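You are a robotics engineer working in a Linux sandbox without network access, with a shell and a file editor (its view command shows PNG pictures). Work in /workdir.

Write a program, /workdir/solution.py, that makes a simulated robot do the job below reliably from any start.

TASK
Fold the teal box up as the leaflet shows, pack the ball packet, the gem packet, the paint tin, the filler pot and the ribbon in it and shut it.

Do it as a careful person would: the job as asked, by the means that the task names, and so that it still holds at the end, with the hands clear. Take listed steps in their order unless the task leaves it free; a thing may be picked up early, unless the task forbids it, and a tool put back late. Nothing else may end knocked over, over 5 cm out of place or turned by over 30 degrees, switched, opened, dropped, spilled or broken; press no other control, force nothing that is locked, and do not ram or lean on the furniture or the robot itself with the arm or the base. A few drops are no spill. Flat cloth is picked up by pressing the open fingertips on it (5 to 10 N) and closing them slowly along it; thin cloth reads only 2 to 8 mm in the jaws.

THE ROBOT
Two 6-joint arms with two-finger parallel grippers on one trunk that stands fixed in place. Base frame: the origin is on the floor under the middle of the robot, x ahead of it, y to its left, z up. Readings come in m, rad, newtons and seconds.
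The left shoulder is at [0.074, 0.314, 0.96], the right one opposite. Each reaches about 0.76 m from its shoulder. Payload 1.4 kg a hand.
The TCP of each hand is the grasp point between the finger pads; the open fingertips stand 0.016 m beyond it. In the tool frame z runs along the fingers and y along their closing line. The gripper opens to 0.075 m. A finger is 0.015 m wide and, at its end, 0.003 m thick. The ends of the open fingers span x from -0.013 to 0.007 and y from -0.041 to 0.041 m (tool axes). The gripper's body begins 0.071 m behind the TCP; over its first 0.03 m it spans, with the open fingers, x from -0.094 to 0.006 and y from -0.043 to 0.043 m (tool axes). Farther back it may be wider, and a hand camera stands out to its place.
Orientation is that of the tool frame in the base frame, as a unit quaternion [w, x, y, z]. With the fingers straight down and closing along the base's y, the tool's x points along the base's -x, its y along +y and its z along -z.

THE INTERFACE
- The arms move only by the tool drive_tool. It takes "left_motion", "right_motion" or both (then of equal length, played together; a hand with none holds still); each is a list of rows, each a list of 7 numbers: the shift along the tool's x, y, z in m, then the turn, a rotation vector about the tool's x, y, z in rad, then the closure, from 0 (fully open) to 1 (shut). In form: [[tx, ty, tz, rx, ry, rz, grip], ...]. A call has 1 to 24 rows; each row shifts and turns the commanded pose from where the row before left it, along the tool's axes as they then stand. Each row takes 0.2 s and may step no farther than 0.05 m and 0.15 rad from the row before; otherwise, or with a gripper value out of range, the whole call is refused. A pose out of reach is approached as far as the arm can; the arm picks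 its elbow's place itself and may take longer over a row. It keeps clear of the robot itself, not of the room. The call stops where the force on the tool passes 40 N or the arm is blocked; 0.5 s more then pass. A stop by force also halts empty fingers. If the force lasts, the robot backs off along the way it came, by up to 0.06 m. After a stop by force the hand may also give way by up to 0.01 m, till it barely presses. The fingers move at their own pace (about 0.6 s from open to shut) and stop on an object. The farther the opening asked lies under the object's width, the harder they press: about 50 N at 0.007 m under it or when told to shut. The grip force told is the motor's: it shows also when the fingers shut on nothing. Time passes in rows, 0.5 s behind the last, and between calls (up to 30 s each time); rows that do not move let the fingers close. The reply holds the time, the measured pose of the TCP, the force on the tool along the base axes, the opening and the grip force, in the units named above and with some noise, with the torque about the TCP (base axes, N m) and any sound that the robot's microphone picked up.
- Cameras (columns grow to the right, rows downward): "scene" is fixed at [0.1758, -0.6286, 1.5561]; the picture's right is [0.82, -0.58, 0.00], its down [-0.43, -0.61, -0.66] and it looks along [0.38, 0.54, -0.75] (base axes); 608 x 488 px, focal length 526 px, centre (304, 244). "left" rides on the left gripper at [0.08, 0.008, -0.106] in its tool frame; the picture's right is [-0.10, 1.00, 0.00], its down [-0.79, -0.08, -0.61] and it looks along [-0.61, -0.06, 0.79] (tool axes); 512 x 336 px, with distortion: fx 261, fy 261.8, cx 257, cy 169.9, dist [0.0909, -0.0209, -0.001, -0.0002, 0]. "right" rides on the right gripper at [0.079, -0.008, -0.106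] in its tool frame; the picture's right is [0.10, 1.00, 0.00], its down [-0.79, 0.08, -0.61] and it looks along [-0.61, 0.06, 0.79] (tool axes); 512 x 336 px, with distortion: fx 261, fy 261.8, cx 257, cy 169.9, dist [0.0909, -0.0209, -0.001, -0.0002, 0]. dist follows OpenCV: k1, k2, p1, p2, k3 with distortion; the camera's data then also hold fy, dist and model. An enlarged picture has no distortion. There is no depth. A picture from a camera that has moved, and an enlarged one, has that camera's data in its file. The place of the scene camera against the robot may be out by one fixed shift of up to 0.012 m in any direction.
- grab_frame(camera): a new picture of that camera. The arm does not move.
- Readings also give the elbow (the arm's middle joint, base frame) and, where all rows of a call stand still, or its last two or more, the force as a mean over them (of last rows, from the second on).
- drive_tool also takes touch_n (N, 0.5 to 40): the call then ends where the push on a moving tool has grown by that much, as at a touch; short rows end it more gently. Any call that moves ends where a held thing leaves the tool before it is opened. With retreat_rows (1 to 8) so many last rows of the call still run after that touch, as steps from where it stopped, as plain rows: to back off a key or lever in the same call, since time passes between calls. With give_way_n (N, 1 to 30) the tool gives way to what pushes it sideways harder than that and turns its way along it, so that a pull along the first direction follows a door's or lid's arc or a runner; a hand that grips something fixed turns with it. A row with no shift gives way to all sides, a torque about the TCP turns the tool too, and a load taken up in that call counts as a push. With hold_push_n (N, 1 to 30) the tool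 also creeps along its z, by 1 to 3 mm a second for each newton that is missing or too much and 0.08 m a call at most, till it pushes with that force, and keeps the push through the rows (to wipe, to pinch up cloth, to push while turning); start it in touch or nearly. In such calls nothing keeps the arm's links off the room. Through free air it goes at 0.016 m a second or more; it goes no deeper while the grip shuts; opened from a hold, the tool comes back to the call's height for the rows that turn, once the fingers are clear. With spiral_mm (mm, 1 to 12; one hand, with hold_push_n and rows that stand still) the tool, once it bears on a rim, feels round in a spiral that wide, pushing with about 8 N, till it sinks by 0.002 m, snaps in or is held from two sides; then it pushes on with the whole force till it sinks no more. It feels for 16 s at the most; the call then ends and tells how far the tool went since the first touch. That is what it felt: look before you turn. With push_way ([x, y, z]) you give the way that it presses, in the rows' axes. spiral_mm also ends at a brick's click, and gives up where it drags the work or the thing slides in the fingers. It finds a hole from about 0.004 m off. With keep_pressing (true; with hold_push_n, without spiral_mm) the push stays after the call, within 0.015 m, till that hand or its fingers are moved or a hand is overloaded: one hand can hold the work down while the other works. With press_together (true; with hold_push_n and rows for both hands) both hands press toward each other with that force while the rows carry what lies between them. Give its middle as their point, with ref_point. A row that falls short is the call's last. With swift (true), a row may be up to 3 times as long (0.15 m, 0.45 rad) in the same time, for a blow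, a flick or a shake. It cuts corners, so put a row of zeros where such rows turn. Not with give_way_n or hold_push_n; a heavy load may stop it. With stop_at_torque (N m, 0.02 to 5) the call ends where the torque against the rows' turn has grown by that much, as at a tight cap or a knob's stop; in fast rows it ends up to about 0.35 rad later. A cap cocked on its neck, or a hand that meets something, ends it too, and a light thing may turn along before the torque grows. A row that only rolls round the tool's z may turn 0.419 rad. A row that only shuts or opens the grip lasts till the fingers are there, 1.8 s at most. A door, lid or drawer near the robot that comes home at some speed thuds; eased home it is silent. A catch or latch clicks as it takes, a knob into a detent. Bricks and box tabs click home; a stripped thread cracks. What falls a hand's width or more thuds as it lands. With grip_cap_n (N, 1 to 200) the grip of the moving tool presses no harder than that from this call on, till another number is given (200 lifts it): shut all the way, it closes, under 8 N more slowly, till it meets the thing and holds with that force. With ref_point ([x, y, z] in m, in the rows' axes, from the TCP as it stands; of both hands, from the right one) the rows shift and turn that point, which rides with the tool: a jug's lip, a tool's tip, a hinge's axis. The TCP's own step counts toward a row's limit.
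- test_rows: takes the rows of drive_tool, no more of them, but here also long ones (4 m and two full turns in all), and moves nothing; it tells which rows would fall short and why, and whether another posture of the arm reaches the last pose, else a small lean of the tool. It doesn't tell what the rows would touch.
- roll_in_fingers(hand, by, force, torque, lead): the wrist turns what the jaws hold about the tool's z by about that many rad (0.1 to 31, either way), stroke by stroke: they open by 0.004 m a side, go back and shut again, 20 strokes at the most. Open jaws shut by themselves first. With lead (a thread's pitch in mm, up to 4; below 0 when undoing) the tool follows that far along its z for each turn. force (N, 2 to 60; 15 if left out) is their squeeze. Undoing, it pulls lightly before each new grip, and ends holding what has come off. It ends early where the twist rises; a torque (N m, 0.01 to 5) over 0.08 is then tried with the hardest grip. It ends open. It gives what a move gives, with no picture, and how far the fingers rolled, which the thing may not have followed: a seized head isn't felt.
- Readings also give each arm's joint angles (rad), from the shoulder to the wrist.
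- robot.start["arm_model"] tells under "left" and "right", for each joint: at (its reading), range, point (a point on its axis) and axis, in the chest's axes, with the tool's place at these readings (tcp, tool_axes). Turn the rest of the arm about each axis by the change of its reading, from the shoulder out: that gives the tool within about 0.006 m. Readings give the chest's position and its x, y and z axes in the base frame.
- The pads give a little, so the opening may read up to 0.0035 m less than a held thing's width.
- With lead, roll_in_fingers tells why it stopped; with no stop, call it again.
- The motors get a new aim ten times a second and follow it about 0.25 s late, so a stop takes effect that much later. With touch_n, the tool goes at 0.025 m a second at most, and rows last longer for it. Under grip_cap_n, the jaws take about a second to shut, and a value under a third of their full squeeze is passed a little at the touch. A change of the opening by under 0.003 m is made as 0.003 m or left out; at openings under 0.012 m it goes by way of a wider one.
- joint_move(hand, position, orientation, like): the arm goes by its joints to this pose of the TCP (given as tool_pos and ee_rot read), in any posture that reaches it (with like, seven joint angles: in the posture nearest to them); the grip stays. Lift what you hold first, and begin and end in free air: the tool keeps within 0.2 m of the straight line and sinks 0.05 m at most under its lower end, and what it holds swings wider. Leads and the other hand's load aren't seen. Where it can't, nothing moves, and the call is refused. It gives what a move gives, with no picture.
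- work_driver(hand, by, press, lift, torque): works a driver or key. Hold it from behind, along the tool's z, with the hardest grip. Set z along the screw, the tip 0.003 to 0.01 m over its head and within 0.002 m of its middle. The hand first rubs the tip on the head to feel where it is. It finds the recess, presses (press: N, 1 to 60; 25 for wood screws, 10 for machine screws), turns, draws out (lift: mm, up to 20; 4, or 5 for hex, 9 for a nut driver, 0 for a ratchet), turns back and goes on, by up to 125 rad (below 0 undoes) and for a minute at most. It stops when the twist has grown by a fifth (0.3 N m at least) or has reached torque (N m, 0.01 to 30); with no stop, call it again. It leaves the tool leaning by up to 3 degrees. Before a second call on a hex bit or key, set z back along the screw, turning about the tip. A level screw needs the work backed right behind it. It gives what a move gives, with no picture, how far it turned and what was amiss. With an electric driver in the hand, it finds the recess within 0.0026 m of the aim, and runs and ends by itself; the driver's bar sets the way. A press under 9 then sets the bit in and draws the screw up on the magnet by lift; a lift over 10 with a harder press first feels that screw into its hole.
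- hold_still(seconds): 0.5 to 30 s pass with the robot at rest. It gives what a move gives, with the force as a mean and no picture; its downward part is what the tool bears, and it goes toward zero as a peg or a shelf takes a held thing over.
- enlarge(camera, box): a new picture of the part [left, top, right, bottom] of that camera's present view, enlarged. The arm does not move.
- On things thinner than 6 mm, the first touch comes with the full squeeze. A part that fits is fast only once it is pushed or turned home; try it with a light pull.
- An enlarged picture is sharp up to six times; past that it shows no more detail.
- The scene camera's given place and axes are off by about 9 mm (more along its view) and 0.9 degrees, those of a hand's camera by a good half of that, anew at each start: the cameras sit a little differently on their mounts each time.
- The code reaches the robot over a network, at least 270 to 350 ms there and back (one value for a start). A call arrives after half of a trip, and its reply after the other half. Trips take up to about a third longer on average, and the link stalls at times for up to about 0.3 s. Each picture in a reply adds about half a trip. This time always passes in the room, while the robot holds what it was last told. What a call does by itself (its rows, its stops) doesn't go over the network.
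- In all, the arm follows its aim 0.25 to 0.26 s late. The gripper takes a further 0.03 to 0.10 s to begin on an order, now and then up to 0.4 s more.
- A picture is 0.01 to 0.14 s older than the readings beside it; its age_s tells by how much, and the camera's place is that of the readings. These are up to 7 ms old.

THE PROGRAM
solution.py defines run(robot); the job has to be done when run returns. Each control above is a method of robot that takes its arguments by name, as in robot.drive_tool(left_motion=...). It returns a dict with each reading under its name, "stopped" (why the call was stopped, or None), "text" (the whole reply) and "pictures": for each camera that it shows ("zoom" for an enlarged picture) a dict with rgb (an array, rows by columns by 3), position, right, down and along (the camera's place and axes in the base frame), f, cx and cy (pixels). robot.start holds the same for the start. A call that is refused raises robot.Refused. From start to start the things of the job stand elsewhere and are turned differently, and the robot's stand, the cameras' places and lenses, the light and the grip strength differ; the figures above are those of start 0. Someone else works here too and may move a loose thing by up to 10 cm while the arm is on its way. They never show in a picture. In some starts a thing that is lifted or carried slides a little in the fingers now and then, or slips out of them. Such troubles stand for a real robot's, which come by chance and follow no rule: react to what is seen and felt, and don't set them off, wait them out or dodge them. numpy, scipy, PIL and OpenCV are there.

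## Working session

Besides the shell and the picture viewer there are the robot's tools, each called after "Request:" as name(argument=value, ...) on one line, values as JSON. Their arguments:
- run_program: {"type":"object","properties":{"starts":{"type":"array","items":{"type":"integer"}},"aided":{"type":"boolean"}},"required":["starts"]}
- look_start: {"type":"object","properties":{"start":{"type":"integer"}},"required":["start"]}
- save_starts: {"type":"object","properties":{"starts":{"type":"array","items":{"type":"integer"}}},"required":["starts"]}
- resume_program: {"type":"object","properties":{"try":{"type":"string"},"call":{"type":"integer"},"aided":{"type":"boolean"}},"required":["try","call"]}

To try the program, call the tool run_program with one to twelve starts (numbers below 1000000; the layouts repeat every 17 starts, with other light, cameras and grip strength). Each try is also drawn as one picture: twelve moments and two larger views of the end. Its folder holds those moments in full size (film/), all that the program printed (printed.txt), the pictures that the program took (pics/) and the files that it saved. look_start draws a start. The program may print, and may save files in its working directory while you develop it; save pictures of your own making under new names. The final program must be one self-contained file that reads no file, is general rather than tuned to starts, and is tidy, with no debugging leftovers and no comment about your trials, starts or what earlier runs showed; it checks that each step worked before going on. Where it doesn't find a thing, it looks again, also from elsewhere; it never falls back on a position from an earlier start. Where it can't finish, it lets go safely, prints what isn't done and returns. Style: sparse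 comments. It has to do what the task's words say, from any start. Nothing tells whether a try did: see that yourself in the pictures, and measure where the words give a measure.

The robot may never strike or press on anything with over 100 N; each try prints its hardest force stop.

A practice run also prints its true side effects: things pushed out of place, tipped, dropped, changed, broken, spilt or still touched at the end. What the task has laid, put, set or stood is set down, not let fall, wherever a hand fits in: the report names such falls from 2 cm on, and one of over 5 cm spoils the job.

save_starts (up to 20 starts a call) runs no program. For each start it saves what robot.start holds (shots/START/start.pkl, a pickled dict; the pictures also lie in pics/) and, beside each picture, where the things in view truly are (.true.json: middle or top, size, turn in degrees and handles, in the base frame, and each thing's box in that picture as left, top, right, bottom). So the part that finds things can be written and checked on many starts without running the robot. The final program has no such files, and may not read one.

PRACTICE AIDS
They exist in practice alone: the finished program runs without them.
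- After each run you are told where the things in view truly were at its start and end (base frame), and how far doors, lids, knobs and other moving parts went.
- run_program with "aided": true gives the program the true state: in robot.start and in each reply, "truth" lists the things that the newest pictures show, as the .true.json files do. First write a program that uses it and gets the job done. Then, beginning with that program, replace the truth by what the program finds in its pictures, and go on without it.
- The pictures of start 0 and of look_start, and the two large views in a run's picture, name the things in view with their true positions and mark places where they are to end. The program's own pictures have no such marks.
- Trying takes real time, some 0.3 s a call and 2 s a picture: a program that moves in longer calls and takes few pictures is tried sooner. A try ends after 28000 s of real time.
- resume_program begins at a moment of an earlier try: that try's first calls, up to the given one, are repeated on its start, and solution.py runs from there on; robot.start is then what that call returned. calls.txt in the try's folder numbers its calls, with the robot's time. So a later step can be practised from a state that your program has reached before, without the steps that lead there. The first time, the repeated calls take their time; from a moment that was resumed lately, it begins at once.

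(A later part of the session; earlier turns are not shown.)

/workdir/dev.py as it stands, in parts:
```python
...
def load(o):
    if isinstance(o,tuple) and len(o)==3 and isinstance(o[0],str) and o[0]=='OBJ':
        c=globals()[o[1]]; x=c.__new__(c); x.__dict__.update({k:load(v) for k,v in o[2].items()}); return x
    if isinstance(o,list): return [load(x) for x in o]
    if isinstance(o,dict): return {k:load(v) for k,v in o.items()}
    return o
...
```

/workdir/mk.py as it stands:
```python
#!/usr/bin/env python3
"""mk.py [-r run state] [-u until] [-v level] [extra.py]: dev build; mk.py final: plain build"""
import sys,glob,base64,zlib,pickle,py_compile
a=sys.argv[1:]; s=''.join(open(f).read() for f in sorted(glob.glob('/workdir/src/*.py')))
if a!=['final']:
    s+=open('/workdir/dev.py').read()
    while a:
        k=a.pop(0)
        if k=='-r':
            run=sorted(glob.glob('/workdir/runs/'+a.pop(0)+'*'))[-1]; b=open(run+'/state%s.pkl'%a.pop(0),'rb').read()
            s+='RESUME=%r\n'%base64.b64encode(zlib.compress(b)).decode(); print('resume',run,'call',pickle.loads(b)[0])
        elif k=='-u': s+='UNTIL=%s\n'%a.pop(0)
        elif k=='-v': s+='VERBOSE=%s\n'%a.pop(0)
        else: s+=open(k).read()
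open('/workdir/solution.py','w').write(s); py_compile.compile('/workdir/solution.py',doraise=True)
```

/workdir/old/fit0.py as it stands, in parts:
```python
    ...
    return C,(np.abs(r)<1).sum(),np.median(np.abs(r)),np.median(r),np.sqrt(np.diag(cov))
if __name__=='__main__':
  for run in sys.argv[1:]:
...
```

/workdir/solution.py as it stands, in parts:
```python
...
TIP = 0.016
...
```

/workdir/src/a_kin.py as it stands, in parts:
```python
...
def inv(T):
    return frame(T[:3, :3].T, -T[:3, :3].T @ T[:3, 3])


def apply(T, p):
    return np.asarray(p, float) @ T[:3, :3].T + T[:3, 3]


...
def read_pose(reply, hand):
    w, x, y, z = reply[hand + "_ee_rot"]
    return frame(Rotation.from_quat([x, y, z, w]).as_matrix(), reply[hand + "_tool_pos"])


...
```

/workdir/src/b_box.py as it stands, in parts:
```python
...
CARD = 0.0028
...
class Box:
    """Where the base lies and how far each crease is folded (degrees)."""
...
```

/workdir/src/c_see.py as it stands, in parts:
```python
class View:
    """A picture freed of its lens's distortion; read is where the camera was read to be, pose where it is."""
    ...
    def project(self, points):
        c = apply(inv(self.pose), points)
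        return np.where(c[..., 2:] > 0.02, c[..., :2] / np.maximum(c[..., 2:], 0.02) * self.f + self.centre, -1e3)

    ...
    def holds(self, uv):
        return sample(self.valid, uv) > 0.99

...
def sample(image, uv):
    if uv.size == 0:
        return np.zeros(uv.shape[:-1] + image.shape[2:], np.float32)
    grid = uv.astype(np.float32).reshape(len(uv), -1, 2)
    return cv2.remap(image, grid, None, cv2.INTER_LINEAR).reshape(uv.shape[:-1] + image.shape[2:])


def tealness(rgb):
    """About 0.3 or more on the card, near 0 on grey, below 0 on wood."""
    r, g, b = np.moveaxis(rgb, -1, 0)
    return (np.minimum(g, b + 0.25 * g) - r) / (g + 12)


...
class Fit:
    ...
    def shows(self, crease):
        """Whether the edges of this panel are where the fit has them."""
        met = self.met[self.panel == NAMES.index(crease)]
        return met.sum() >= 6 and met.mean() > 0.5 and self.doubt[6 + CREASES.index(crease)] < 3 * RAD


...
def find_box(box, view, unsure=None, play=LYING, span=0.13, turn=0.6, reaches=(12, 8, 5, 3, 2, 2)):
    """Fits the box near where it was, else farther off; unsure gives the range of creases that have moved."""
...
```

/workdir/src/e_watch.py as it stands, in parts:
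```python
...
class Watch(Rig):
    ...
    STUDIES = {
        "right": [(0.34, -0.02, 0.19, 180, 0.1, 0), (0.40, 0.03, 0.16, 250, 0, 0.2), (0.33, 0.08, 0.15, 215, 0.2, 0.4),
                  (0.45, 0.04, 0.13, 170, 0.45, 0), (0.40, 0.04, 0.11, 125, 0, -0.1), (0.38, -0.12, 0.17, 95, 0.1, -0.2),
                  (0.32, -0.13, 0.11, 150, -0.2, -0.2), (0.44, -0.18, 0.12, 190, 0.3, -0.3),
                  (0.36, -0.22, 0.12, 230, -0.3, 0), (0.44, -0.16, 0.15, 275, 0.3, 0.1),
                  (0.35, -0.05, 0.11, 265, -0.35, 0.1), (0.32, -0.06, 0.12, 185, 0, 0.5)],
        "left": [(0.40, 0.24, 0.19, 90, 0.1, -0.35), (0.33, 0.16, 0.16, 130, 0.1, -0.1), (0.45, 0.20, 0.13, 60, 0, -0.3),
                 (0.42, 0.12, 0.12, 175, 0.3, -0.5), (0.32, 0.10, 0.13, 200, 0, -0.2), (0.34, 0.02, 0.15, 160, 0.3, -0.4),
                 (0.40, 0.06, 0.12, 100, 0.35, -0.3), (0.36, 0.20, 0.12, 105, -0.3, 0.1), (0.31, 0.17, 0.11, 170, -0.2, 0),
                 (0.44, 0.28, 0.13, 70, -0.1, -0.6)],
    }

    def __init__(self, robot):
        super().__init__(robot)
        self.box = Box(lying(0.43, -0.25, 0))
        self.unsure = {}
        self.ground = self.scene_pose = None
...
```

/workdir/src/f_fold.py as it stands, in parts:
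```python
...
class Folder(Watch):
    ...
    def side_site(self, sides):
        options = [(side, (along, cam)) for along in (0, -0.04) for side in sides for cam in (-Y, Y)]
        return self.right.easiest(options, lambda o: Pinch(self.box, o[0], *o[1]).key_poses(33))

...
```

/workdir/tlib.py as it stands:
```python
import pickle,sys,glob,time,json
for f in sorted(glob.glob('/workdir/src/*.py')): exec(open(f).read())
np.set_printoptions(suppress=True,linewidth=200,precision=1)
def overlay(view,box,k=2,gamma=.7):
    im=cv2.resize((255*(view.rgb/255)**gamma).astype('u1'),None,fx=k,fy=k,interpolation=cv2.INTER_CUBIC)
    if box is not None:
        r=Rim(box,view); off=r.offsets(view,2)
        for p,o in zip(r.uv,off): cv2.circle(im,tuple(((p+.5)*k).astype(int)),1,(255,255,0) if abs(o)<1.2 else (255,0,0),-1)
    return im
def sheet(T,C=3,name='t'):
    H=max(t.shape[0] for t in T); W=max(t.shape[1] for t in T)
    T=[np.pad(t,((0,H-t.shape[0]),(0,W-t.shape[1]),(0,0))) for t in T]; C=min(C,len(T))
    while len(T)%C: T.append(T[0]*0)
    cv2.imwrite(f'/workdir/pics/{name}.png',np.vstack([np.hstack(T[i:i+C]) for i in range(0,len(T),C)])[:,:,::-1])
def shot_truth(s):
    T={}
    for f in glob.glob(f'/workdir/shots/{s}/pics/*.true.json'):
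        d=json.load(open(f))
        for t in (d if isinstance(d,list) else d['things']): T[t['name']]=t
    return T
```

```bash
cd /workdir && sed -i 's/return self.right.easiest(options, lambda o: Pinch(self.box, o\[0\], \*o\[1\]).key_poses(33))/return self.right.easiest(options, lambda o: Pinch(self.box, o[0], *o[1]).key_poses(33), 0.2)/; ' src/f_fold.py && sed -i 's/(0.36, 0.20, 0.12, 105, -0.3, 0.1)/(0.36, 0.24, 0.12, 105, -0.25, -0.1)/' src/e_watch.py && ./mk.py
```

```text
(no output)
```

Request:
run_program(starts=[7,0], aided=true)

```text
start 7: the program ran to its end; ended at 702 s after 331 calls; force stops 0; side effects: none; picture: runs/054_start7/film.png
truly, at the start (base frame, m): teal box middle [0.4, -0.177, 0.741], turned 173.0 degrees; ball packet middle [0.422, 0.274, 0.758], turned 70.0 degrees; teal box inside top [0.4, -0.179, 0.743], turned 173.0 degrees; gem packet middle [0.511, 0.283, 0.757], turned 70.0 degrees; paint tin middle [0.561, 0.179, 0.758], turned 70.0 degrees; filler pot middle [0.589, 0.254, 0.758], turned 70.0 degrees; ribbon middle [0.483, 0.208, 0.757], turned 70.0 degrees; teal box right front ear middle [0.306, -0.053, 0.741], turned to -0.0 degrees (shut 90.0, open 0.0); teal box right side middle [0.292, -0.165, 0.741], turned to -0.0 degrees (shut 90.0, open 0.0); teal box front wall middle [0.413, -0.065, 0.741], turned to -0.0 degrees (shut 90.0, open 0.0); teal box wall top middle [0.417, -0.035, 0.741], turned to -0.0 degrees (shut 90.0, open 0.0); teal box inner wall middle [0.42, -0.006, 0.741], turned to -0.0 degrees (shut 90.0, open 0.0); supplies board middle [0.486, 0.25, 0.758], turned 70.0 degrees; teal box right back ear middle [0.279, -0.276, 0.741], turned to 0.0 degrees (shut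 90.0, open 0.0); teal box back wall middle [0.386, -0.29, 0.741], turned to -0.0 degrees (shut 90.0, open 0.0); teal box left front ear middle [0.52, -0.078, 0.741], turned to -0.0 degrees (shut 90.0, open 0.0)
truly, at the end (base frame, m): teal box middle [0.406, -0.158, 0.742], turned -179.0 degrees; ball packet middle [0.422, 0.274, 0.758], turned 70.0 degrees; teal box inside top [0.406, -0.16, 0.743], turned -179.0 degrees; gem packet middle [0.511, 0.283, 0.757], turned 70.0 degrees; paint tin middle [0.561, 0.179, 0.758], turned 70.0 degrees; filler pot middle [0.589, 0.254, 0.758], turned 70.0 degrees; ribbon middle [0.483, 0.208, 0.757], turned 70.0 degrees; teal box right lid wing middle [0.311, -0.384, 0.742], turned to 0.0 degrees (shut 90.0, open 0.0); teal box lid flap middle [0.41, -0.483, 0.742], turned to 0.0 degrees (shut 90.0, open 0.0); teal box lid middle [0.409, -0.379, 0.742], turned to -0.0 degrees (shut 90.0, open 0.0); teal box right back ear middle [0.319, -0.271, 0.767], turned to 0.1 degrees (shut 90.0, open 0.0); teal box left lid wing middle [0.507, -0.381, 0.742], turned to 0.0 degrees (shut 90.0, open 0.0); teal box back wall middle [0.408, -0.271, 0.742], turned to 0.0 degrees (shut 90.0, open 0.0); teal box left back ear middle [0.496, -0.269, 0.767], turned to 0.0 degrees (shut 90.0, open 0.0); supplies board middle [0.486, 0.25, 0.758], turned 70.0 degrees; teal box right side middle [0.318, -0.159, 0.767], turned to 75.0 degrees (shut 90.0, open 0.0)
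truly, parts that move: teal box right front ear turns from 90 (shut) to 0 (open) degrees: -0 at the start, -0 to 0.1 on the way, 0.1 at the end; teal box right side turns from 90 (shut) to 0 (open) degrees: -0 at the start, -0 to 127.3 on the way, 75 at the end; teal box front wall turns from 90 (shut) to 0 (open) degrees: -0 at the start, -0 to 0.2 on the way, 0.1 at the end; teal box wall top turns from 90 (shut) to 0 (open) degrees: -0 at the start, -0 to -0 on the way, -0 at the end; teal box inner wall turns from 90 (shut) to 0 (open) degrees: -0 at the start, -0 to -0 on the way, -0 at the end; teal box right back ear turns from 90 (shut) to 0 (open) degrees: 0 at the start, 0 to 0.1 on the way, 0.1 at the end; teal box back wall turns from 90 (shut) to 0 (open) degrees: -0 at the start, -0.3 to -0 on the way, 0 at the end; teal box left front ear turns from 90 (shut) to 0 (open) degrees: -0 at the start, -0 to -0 on the way, -0 at the end

start 0: the program ran to its end; ended at 165 s after 80 calls; force stops 3, the hardest at 45 N; side effects: kit box is still touched; picture: runs/054_start0/film.png
truly, at the start (base frame, m): teal box middle [0.507, -0.121, 0.741], turned 179.0 degrees; ball packet middle [0.526, 0.318, 0.758], turned 34.0 degrees; teal box inside top [0.507, -0.123, 0.743], turned 179.0 degrees; gem packet middle [0.605, 0.275, 0.757], turned 34.0 degrees; paint tin middle [0.586, 0.161, 0.758], turned 34.0 degrees; filler pot middle [0.652, 0.206, 0.758], turned 34.0 degrees; ribbon middle [0.539, 0.23, 0.757], turned 34.0 degrees; teal box right side middle [0.399, -0.119, 0.741], turned to -0.0 degrees (shut 90.0, open 0.0); teal box right front ear middle [0.401, -0.007, 0.741], turned to -0.0 degrees (shut 90.0, open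 0.0); teal box right back ear middle [0.397, -0.232, 0.741], turned to 0.0 degrees (shut 90.0, open 0.0); teal box front wall middle [0.509, -0.008, 0.741], turned to -0.0 degrees (shut 90.0, open 0.0); teal box wall top middle [0.509, 0.022, 0.741], turned to -0.0 degrees (shut 90.0, open 0.0); teal box inner wall middle [0.51, 0.051, 0.741], turned to -0.0 degrees (shut 90.0, open 0.0); teal box back wall middle [0.505, -0.234, 0.741], turned to -0.0 degrees (shut 90.0, open 0.0); teal box right lid wing middle [0.406, -0.344, 0.741], turned to 0.0 degrees (shut 90.0, open 0.0); teal box left side middle [0.615, -0.123, 0.741], turned to -0.0 degrees (shut 90.0, open 0.0)
truly, at the end (base frame, m): teal box middle [0.553, -0.116, 0.741], turned 177.0 degrees; ball packet middle [0.526, 0.318, 0.758], turned 34.0 degrees; gem packet middle [0.605, 0.275, 0.757], turned 34.0 degrees; paint tin middle [0.586, 0.161, 0.758], turned 34.0 degrees; filler pot middle [0.652, 0.206, 0.758], turned 34.0 degrees; ribbon middle [0.539, 0.23, 0.757], turned 34.0 degrees; teal box right side middle [0.447, -0.11, 0.753], turned to 25.1 degrees (shut 90.0, open 0.0); teal box right back ear middle [0.441, -0.222, 0.753], turned to 0.0 degrees (shut 90.0, open 0.0); teal box back wall middle [0.546, -0.229, 0.741], turned to 0.0 degrees (shut 90.0, open 0.0); teal box right front ear middle [0.454, 0.003, 0.753], turned to 0.0 degrees (shut 90.0, open 0.0); teal box right lid wing middle [0.442, -0.334, 0.742], turned to 0.0 degrees (shut 90.0, open 0.0); teal box front wall middle [0.56, -0.003, 0.742], turned to 0.1 degrees (shut 90.0, open 0.0); teal box lid middle [0.54, -0.337, 0.741], turned to -0.0 degrees (shut 90.0, open 0.0); teal box wall top middle [0.562, 0.027,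 0.742], turned to 0.0 degrees (shut 90.0, open 0.0); teal box left side middle [0.661, -0.122, 0.742], turned to 0.1 degrees (shut 90.0, open 0.0); teal box left back ear middle [0.654, -0.235, 0.742], turned to 0.0 degrees (shut 90.0, open 0.0)
truly, parts that move: teal box right side turns from 90 (shut) to 0 (open) degrees: -0 at the start, -0 to 42.6 on the way, 25.1 at the end; teal box right front ear turns from 90 (shut) to 0 (open) degrees: -0 at the start, -0 to -0 on the way, 0 at the end; teal box right back ear turns from 90 (shut) to 0 (open) degrees: 0 at the start, 0 to 0 on the way, 0 at the end; teal box front wall turns from 90 (shut) to 0 (open) degrees: -0 at the start, -0 to 0.2 on the way, 0.1 at the end; teal box wall top turns from 90 (shut) to 0 (open) degrees: -0 at the start, -0 to -0 on the way, 0 at the end; teal box inner wall turns from 90 (shut) to 0 (open) degrees: -0 at the start, -0 to -0 on the way, -0 at the end; teal box back wall turns from 90 (shut) to 0 (open) degrees: -0 at the start, -0 to -0 on the way, 0 at the end; teal box right lid wing turns from 90 (shut) to 0 (open) degrees: 0 at the start, 0 to 0 on the way, 0 at the end
```

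```bash
cd /workdir; cat runs/054_start7/out.txt runs/054_start0/out.txt
```

```text
== 0 finding the box #0 t=0
 look #18 r n110 0.96 BAD T(0.400 -0.177 -7) e(-8 -9 -0.1 z3.1)
 cal right 11 miss [1.4 2.  1.  2.4 0.9 4.2 1.1 1.1 1.1 1.2 0.6] dq [-0.2 -1.6  0.3  0.2  2.6  0.7] base [ 1.2 -0.1 -2.4] cam [-2.5 -1.4  0.1]
== 1 the side walls #27 t=60
 look #47 r n134 0.73 T(0.399 -0.177 -7) e(1 -10 -0.7 z0.5) far -0/0
 look #63 r n133 0.72 T(0.398 -0.177 -7) e(2 -10 -0.7 z0.4) far 5/6
 look #79 r n94 0.64 T(0.398 -0.177 -7) e(1 -10 -0.7 z0.1) far 12/13
 look #96 r n99 0.65 T(0.398 -0.177 -7) e(1 -10 -0.7 z0.3) far 15/16
 look #113 r n95 0.64 T(0.398 -0.177 -7) e(1 -10 -0.7 z0.2) far 15/16
 look #130 r n96 0.64 T(0.397 -0.177 -7) e(1 -10 -0.8 z0.1) far 16/17
 look #146 r n95 0.63 T(0.397 -0.177 -7) e(1 -10 -0.7 z-0.0) far 16/17
 look #163 r n102 0.76 T(0.397 -0.177 -7) e(1 -10 -0.8 z-0.1) far 28/29
 look #179 r n99 0.76 T(0.397 -0.177 -7) e(1 -11 -0.9 z0.2) far 39/39
Trouble with the side walls: the far panel doesn't stay up
 look #203 r n109 0.78 T(0.396 -0.177 -7) e(1 -9 -0.6 z0.4) far 74/74
 look #217 r n85 0.97 T(0.407 -0.158 0) e(-1 -10 -0.7 z0.7) far 73/74
 look #237 r n100 0.76 T(0.407 -0.158 0) e(2 -10 -0.5 z0.2) near 16/16
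 look #253 r n99 0.81 T(0.407 -0.158 0) e(3 -10 -0.4 z0.4) near 22/21
 look #268 r n103 0.87 T(0.407 -0.158 1) e(2 -10 -1.2 z0.1) near 22/21
 look #285 r n102 0.99 T(0.407 -0.158 1) e(2 -10 -1.1 z0.3) near 34/34
 look #304 r n107 1.00 T(0.406 -0.158 1) e(3 -10 -1.1 z0.5) near 75/75
== 2 gauging the left arm #306 t=635
 look #322 l n137 0.95 BAD T(0.406 -0.158 1) e(6 -14 -0.9 z0.4)
 cal left 9 miss [1.3 1.6 0.7 1.  1.6 1.1 1.2 2.8 1.1] dq [ 1.1 -1.7  0.   1.6  1.6  1.6] base [15.3 -6.4 -0.7] cam [-4.9  1.8 -1.7]
== end #331 t=702 T(0.406 -0.158 1) near 75
== 0 finding the box #0 t=0
 cal right 12 miss [1.6 3.  1.1 2.2 1.6 2.6 3.1 2.  1.  2.3 1.1 0.4] dq [ 0.1 -3.6  1.7 -0.1  2.7  0.1] base [ 3.8  3.3 -6.9] cam [ 1.1  4.7 -6.7]
== 1 the side walls #27 t=64
  ! #38 stopped in row 5 (right hand): the force on the tool passed its limit at 40 N (the readings are from after the stop)
Trouble with the side walls: stopped in row 5 (right hand): the force on the tool passed its limit at 40 N (the readings are from after the stop); the commanded pose is now the measured one
  ! #40 right hand out of reach, approached as far as the arm can: row 1 (row 1: joint 4 at its end (1 is at the shoulder); short by 0.015 m and 0.0 rad)
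The right hand can't withdraw: the arm can't reach the pose
 look #46 r n108 0.67 T(0.521 -0.121 -2) e(-1 -5 -1.1 z0.3) near 13/14
  ! #57 stopped in row 5 (right hand): the force on the tool passed its limit at 45 N (the readings are from after the stop)
Trouble with the side walls: stopped in row 5 (right hand): the force on the tool passed its limit at 45 N (the readings are from after the stop); the commanded pose is now the measured one
  ! #59 right hand out of reach, approached as far as the arm can: row 1 (row 1: joint 4 at its end (1 is at the shoulder); short by 0.015 m and 0.0 rad)
The right hand can't withdraw: the arm can't reach the pose
 look #65 r n186 0.95 T(0.537 -0.120 -4) e(-1 -9 -0.7 z0.4) near 18/20
  ! #76 stopped in row 5 (right hand): the force on the tool passed its limit at 40 N (the readings are from after the stop)
Trouble with the side walls: stopped in row 5 (right hand): the force on the tool passed its limit at 40 N (the readings are from after the stop); the commanded pose is now the measured one
  ! #78 right hand out of reach, approached as far as the arm can: row 1 (row 1: joint 4 at its end (1 is at the shoulder); short by 0.015 m and 0.0 rad)
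The right hand can't withdraw: the arm can't reach the pose
GAVE UP
== end #80 t=164 T(0.553 -0.116 -3) near 25
```

```bash
cd /workdir && cat > calls.py <<'E'
import sys
exec(open('/workdir/tlib.py').read())
run=sorted(glob.glob('/workdir/runs/'+sys.argv[1]+'*'))[-1]; a,b=map(int,sys.argv[2:4]); h=sys.argv[4] if len(sys.argv)>4 else 'right'; names=sys.argv[5:]
C=pickle.load(open(run+'/calls.pkl','rb'))
for n,name,kw,r in C:
    if a<=n<=b and h+'_tool_pos' in r and (name!='drive_tool' or h+'_motion' in kw):
        T=read_pose(r,h); t={x['name']:x for x in r.get('truth',[])}; bx=t.get('teal box',{})
        rows=kw.get(h+'_motion',[])
        print(n,name[:5],len(rows),'ask %.1f'%(75*(1-rows[-1][6])) if rows else '','w %.1f %.0fN'%(r[h+'_gripper_width']*1e3,r[h+'_gripper_force']),apply(T,TIP)*1e3,'z',(T[:3,2]*100).round().astype(int),'F',np.round(r[h+'_ft_force']).astype(int),bx.get('centre'),bx.get('tilt') or '',{k[9:]:x['now'] for k,x in t.items() if 'now' in x and (k[9:] in names if names else abs(x['now'])>2)})
E
python3 calls.py 054_start7 36 46; python3 calls.py 054_start7 85 95;  python3 calls.py 054_start7 102 112; python3 calls.py 054_start7 152 162; echo; python3 calls.py 054_start0 30 39; python3 calls.py 054_start0 52 58
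```

```text
36 drive 2 ask 68.3 w 68.0 0N [ 503.9 -190.7  740.1] z [  -5    5 -100] F [2 1 3] [0.4, -0.177, 0.741]  {}
37 drive 7 ask 68.3 w 67.8 0N [ 500.3 -190.4  735.6] z [  -6    5 -100] F [ 5  0 25] [0.4, -0.177, 0.741]  {}
38 drive 6 ask 54.4 w 62.4 11N [ 499.2 -189.8  736.4] z [  -5    4 -100] F [ 1  1 25] [0.4, -0.177, 0.741]  {}
39 drive 3 ask 58.4 w 62.2 20N [ 498.8 -190.   736.2] z [  -5    4 -100] F [ 3  0 25] [0.4, -0.177, 0.741]  {}
40 drive 5 ask 58.4 w 57.7 0N [ 495.7 -190.   746.7] z [ 28   1 -96] F [ 4  1 18] [0.399, -0.177, 0.741]  {}
41 drive 5 ask 58.4 w 57.7 0N [ 492.4 -189.5  754.4] z [ 56  -3 -83] F [ 2  1 14] [0.399, -0.177, 0.741]  {}
42 hold_ 0  w 57.7 0N [ 492.2 -189.5  754.4] z [ 56  -3 -83] F [ 3  1 13] [0.399, -0.177, 0.741]  {}
43 drive 7 ask 75.0 w 74.2 0N [ 498.6 -190.3  759.7] z [ 57  -4 -82] F [ 2 -1 10] [0.399, -0.177, 0.741]  {}
44 drive 4 ask 75.0 w 75.0 0N [ 502.8 -192.   764.1] z [ 58  -4 -82] F [-2  0  0] [0.399, -0.177, 0.741]  {}
45 drive 7 ask 75.0 w 75.0 0N [ 505.4 -189.2  818.5] z [  -1    4 -100] F [-4 -1 -2] [0.399, -0.177, 0.742]  {}
46 drive 1 ask 75.0 w 75.0 0N [ 508.5 -190.1  820.7] z [  -1    4 -100] F [-3 -1 -1] [0.399, -0.177, 0.742]  {}
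85 drive 2 ask 67.4 w 66.9 0N [ 502.  -191.1  740.2] z [  -5    5 -100] F [-2 -1  1] [0.398, -0.177, 0.741]  {'left side': 13.0}
86 drive 7 ask 67.4 w 66.9 0N [ 498.  -189.7  735.5] z [  -6    5 -100] F [ 3  0 25] [0.398, -0.177, 0.741]  {'left side': 13.0}
87 drive 6 ask 53.1 w 61.3 11N [ 494.9 -189.3  735.7] z [  -6    5 -100] F [ 2  0 25] [0.398, -0.177, 0.741]  {'left side': 13.7}
88 drive 3 ask 57.3 w 61.3 20N [ 496.  -189.2  736.3] z [  -6    5 -100] F [ 2  0 25] [0.398, -0.177, 0.741]  {'left side': 13.7}
89 drive 5 ask 57.3 w 58.0 3N [ 493.1 -189.4  746.2] z [ 27   1 -96] F [ 3  1 19] [0.398, -0.177, 0.741]  {'left side': 37.5}
90 drive 5 ask 57.3 w 56.6 0N [ 490.5 -189.3  753.9] z [ 55  -3 -83] F [ 4  1 13] [0.398, -0.177, 0.741]  {'left side': 15.7}
91 hold_ 0  w 56.6 0N [ 490.2 -189.   753.8] z [ 55  -3 -83] F [ 2  0 14] [0.398, -0.177, 0.741]  {'left side': 15.7}
92 drive 7 ask 75.0 w 74.2 0N [ 497.2 -191.   759.7] z [ 57  -4 -82] F [ 1 -1 12] [0.398, -0.177, 0.741]  {'left side': 15.7}
93 drive 4 ask 75.0 w 75.0 0N [ 501.3 -191.3  763.9] z [ 58  -4 -81] F [-3  0  1] [0.398, -0.177, 0.741]  {'left side': 15.7}
94 drive 7 ask 75.0 w 75.0 0N [ 505.2 -190.2  819.3] z [  -1    4 -100] F [-7 -2 -1] [0.398, -0.177, 0.742]  {'left side': 15.7}
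95 drive 1 ask 75.0 w 75.0 0N [ 506.4 -190.5  819.7] z [  -1    4 -100] F [3 1 1] [0.398, -0.177, 0.742]  {'left side': 15.7}
102 drive 2 ask 66.9 w 66.9 1N [ 503.1 -191.   740.2] z [  -5    5 -100] F [0 1 3] [0.398, -0.177, 0.741]  {'left side': 15.7}
103 drive 7 ask 66.9 w 66.9 0N [ 499.5 -192.3  735.4] z [  -6    4 -100] F [ 4  1 26] [0.398, -0.177, 0.741]  {'left side': 15.7}
104 drive 6 ask 52.5 w 59.4 7N [ 495.4 -190.8  735.2] z [  -7    5 -100] F [ 4  1 25] [0.398, -0.177, 0.741]  {'left side': 15.7}
105 drive 3 ask 55.4 w 59.1 21N [ 495.  -190.3  735.3] z [  -7    5 -100] F [ 4  1 25] [0.398, -0.177, 0.741]  {'left side': 16.0}
106 drive 5 ask 55.4 w 54.6 0N [ 493.8 -189.4  745.5] z [ 27   0 -96] F [ 1  1 18] [0.398, -0.177, 0.741]  {'left side': 16.1}
107 drive 5 ask 55.4 w 54.3 0N [ 491.2 -191.1  753.6] z [ 56  -3 -83] F [ 3  0 14] [0.398, -0.177, 0.741]  {'left side': 16.1}
108 hold_ 0  w 54.3 0N [ 490.8 -189.9  753. ] z [ 56  -3 -83] F [ 3  1 14] [0.398, -0.177, 0.741]  {'left side': 16.1}
109 drive 7 ask 75.0 w 73.9 0N [ 498.6 -191.6  759.5] z [ 57  -4 -82] F [ 1  0 11] [0.398, -0.177, 0.741]  {'left side': 16.1}
110 drive 4 ask 75.0 w 74.8 0N [ 502.4 -191.3  764.1] z [ 58  -4 -81] F [0 1 0] [0.398, -0.177, 0.741]  {'left side': 16.1}
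111 drive 7 ask 75.0 w 75.0 0N [ 505.8 -189.8  819.1] z [  -2    4 -100] F [-9 -2  0] [0.398, -0.177, 0.742]  {'left side': 16.1}
112 drive 1 ask 75.0 w 75.0 0N [ 508.2 -190.6  821.1] z [  -2    4 -100] F [-1  1  0] [0.398, -0.177, 0.742]  {'left side': 16.1}
152 drive 2 ask 66.6 w 66.6 0N [ 501.1 -190.2  739.9] z [  -5    4 -100] F [1 1 1] [0.397, -0.177, 0.741]  {'left side': 17.3}
153 drive 7 ask 66.6 w 66.4 0N [ 497.5 -190.4  735.2] z [  -7    4 -100] F [ 4  2 24] [0.397, -0.177, 0.741]  {'left side': 17.3}
154 drive 6 ask 52.1 w 59.6 8N [ 494.1 -189.9  735.1] z [  -7    4 -100] F [ 3  0 25] [0.398, -0.177, 0.741]  {'left side': 17.6}
155 drive 3 ask 55.6 w 57.7 11N [ 494.7 -190.2  735.4] z [  -7    4 -100] F [ 2  0 25] [0.397, -0.177, 0.741]  {'left side': 17.8}
156 drive 5 ask 55.6 w 56.0 1N [ 492.3 -189.8  745.3] z [ 27   0 -96] F [ 4  0 18] [0.397, -0.177, 0.741]  {'left side': 41.2}
157 drive 5 ask 55.6 w 55.7 0N [ 490.3 -189.   753.8] z [ 55  -4 -83] F [ 0  2 15] [0.397, -0.177, 0.741]  {'left side': 54.9}
158 hold_ 0  w 55.4 0N [ 490.1 -189.1  753.6] z [ 55  -4 -83] F [ 2  0 16] [0.397, -0.177, 0.741]  {'left side': 54.9}
159 drive 7 ask 75.0 w 73.9 0N [ 497.6 -192.2  759. ] z [ 56  -5 -83] F [-1  1 13] [0.397, -0.177, 0.741]  {'left side': 29.1}
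160 drive 4 ask 75.0 w 74.5 0N [ 501.8 -191.9  763.4] z [ 57  -4 -82] F [ 3  3 -1] [0.397, -0.177, 0.741]  {'left side': 29.1}
161 drive 6 ask 75.0 w 74.5 0N [ 505.5 -189.   818.4] z [  -1    5 -100] F [-7 -3 -1] [0.397, -0.177, 0.742]  {'left side': 29.1}
162 drive 1 ask 75.0 w 74.5 0N [ 505.  -190.1  819.7] z [  -2    4 -100] F [ 4  2 -1] [0.397, -0.177, 0.742]  {'left side': 29.1}

30 drive 2 ask 68.3 w 68.1 0N [ 398.3 -156.   773.3] z [   2    5 -100] F [0 1 0] [0.507, -0.121, 0.741]  {}
31 drive 1 ask 68.3 w 68.1 0N [ 396.5 -157.5  769.5] z [   1    4 -100] F [-1 -2 -1] [0.507, -0.121, 0.741]  {}
32 drive 2 ask 68.3 w 68.1 0N [ 397.8 -157.1  743.5] z [   1    4 -100] F [ 0 -1  0] [0.507, -0.121, 0.741]  {}
33 drive 2 ask 68.3 w 67.9 0N [ 397.9 -157.4  739. ] z [   1    4 -100] F [-2 -1  4] [0.507, -0.121, 0.741]  {}
34 drive 7 ask 68.3 w 67.9 0N [ 396.1 -158.6  735.7] z [   1    3 -100] F [-3  0 26] [0.507, -0.121, 0.741]  {}
35 drive 6 ask 54.4 w 61.4 10N [ 399.3 -158.7  735.6] z [   1    3 -100] F [-3  0 26] [0.507, -0.121, 0.741]  {}
36 drive 3 ask 57.4 w 61.1 19N [ 398.8 -159.1  735.3] z [   1    3 -100] F [-3  1 26] [0.507, -0.121, 0.741]  {}
37 drive 5 ask 57.4 w 59.8 13N [ 403.2 -158.5  746.9] z [-31   2 -95] F [-5  0 27] [0.507, -0.121, 0.741]  {'right side': 23.1}
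38 drive 5 ask 57.4 w 58.5 0N [ 409.2 -156.7  761.8] z [-51   4 -86] F [1 1 1] [0.516, -0.121, 0.742]  {'right side': 13.5}
39 drive 1 ask 75.0 w 74.6 0N [ 407.1 -156.4  762.9] z [-52   4 -86] F [-2  0  2] [0.52, -0.121, 0.741]  {'right side': 13.5}
52 drive 2 ask 67.3 w 67.1 0N [ 411.2 -152.4  739.2] z [   2    3 -100] F [-4 -2  4] [0.521, -0.121, 0.741]  {'right side': 13.5}
53 drive 7 ask 67.3 w 66.8 0N [ 410.4 -153.9  735.5] z [   1    3 -100] F [-3  1 26] [0.521, -0.121, 0.741]  {'right side': 13.5}
54 drive 6 ask 52.9 w 60.3 11N [ 413.4 -154.5  735.4] z [   1    2 -100] F [-3  1 26] [0.521, -0.121, 0.741]  {'right side': 13.6}
55 drive 3 ask 56.3 w 60.1 20N [ 413.4 -154.6  735.4] z [   0    2 -100] F [-3  0 27] [0.521, -0.121, 0.741]  {'right side': 13.8}
56 drive 5 ask 56.3 w 58.0 11N [ 417.  -154.5  745.9] z [-29   2 -96] F [-7 -1 27] [0.521, -0.121, 0.741]  {'right side': 35.2}
57 drive 5 ask 56.3 w 59.8 0N [ 423.4 -153.3  757.8] z [-47   4 -88] F [2 2 1] [0.533, -0.119, 0.741]  {'right side': 19.7}
58 drive 1 ask 75.0 w 74.6 0N [ 424.  -152.5  760.7] z [-46   4 -88] F [-3 -1  2] [0.537, -0.12, 0.741]  {'right side': 19.7}
```

```bash
cd /workdir && cat > lk.py <<'E'
"""lk.py run n1,n2,.. [k] [cols] : overlays of logged looks (refit with current code if env R=1)"""
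import sys,os
exec(open('/workdir/tlib.py').read())
def looks(tag):
    return pickle.load(open(sorted(glob.glob('/workdir/runs/'+tag+'*'))[-1]+'/looks.pkl','rb'))
def mkview(l):
    p=dict(l['pic']); p['rgb']=cv2.imdecode(p['rgb'],1); v=View(p); v.pose=l['pose']; return v
if __name__=='__main__':
    L=looks(sys.argv[1]); ns=list(map(int,sys.argv[2].split(','))); k=float(sys.argv[3]) if len(sys.argv)>3 else 1.5; T=[]
    for l in L:
        if l['n'] in ns:
            v=mkview(l); b=Box(*l['fit'][:2])
            if os.environ.get('R'):
                f=find_box(Box(*l['box']),v,l['unsure'],*l['a'],**l['kw']); b=f.box; print(l['n'],f.count,round(f.share,2),f.good,{c:(round(b.fold[c]),f.shows(c)) for c in l['unsure'] or ()})
            im=overlay(v,None if os.environ.get('N') else b,k); cv2.putText(im,str(l['n']),(20,30),0,.8,(255,255,255),2); T.append(im)
    sheet(T,int(sys.argv[4]) if len(sys.argv)>4 else 2)
E
python3 lk.py 054_start7 79,203,217,237
```

```text
(no output)
```

View /workdir/pics/t.png

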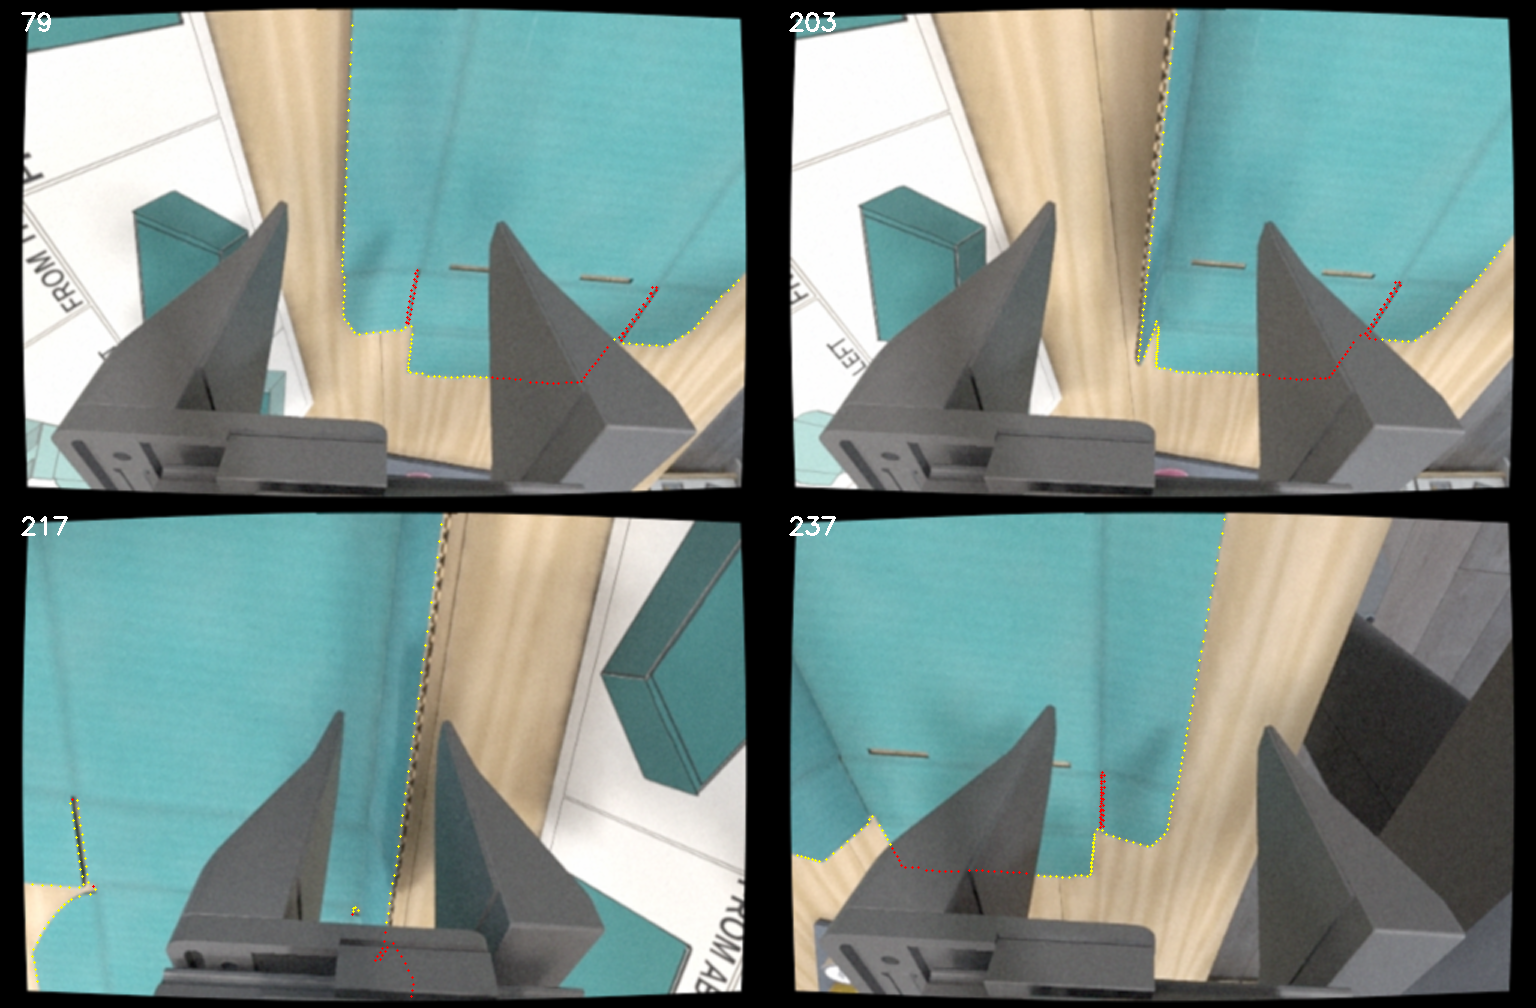

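```bash
cd /workdir && cat > /tmp/f.py <<'E'
exec(open('/workdir/lk.py').read().split("if __name__")[0])
T=[]
for l in looks('054_start7')+looks('054_start0'):
    if l['cam']!='scene' and l['fit'][4] and (l['n']<28 or l['n'] in(237,203,304)):
        v=mkview(l); b=Box(*l['fit'][:2])
        for s in(1,-1):
            xs=np.arange(.068,.100,.0002); ys=np.arange(.075,.155,.0003)
            P=np.stack(np.broadcast_arrays(s*xs[None],ys[::-1,None],np.array(CARD/2)),-1); uv=v.project(apply(b.pose,P))
            if v.holds(uv).mean()>.95:
                im=sample(v.rgb,uv).astype('u1').copy()
                if (tealness(im.astype(float))>.2).mean()<.7: continue
                for x in(.083,.0856): cv2.line(im,(int((x-.068)/.0002),0),(int((x-.068)/.0002),25),(255,0,0),1)
                e=apply(inv(b.pose),v.eye); cv2.putText(im,'%d %.0f'%(l['n'],np.degrees(np.arctan2(s*e[0]-.084,e[2]))),(3,260),0,.5,(255,255,255),1); T.append(im)
sheet(T[:20],10)
E
python3 /tmp/f.py
```

```text
(no output)
```

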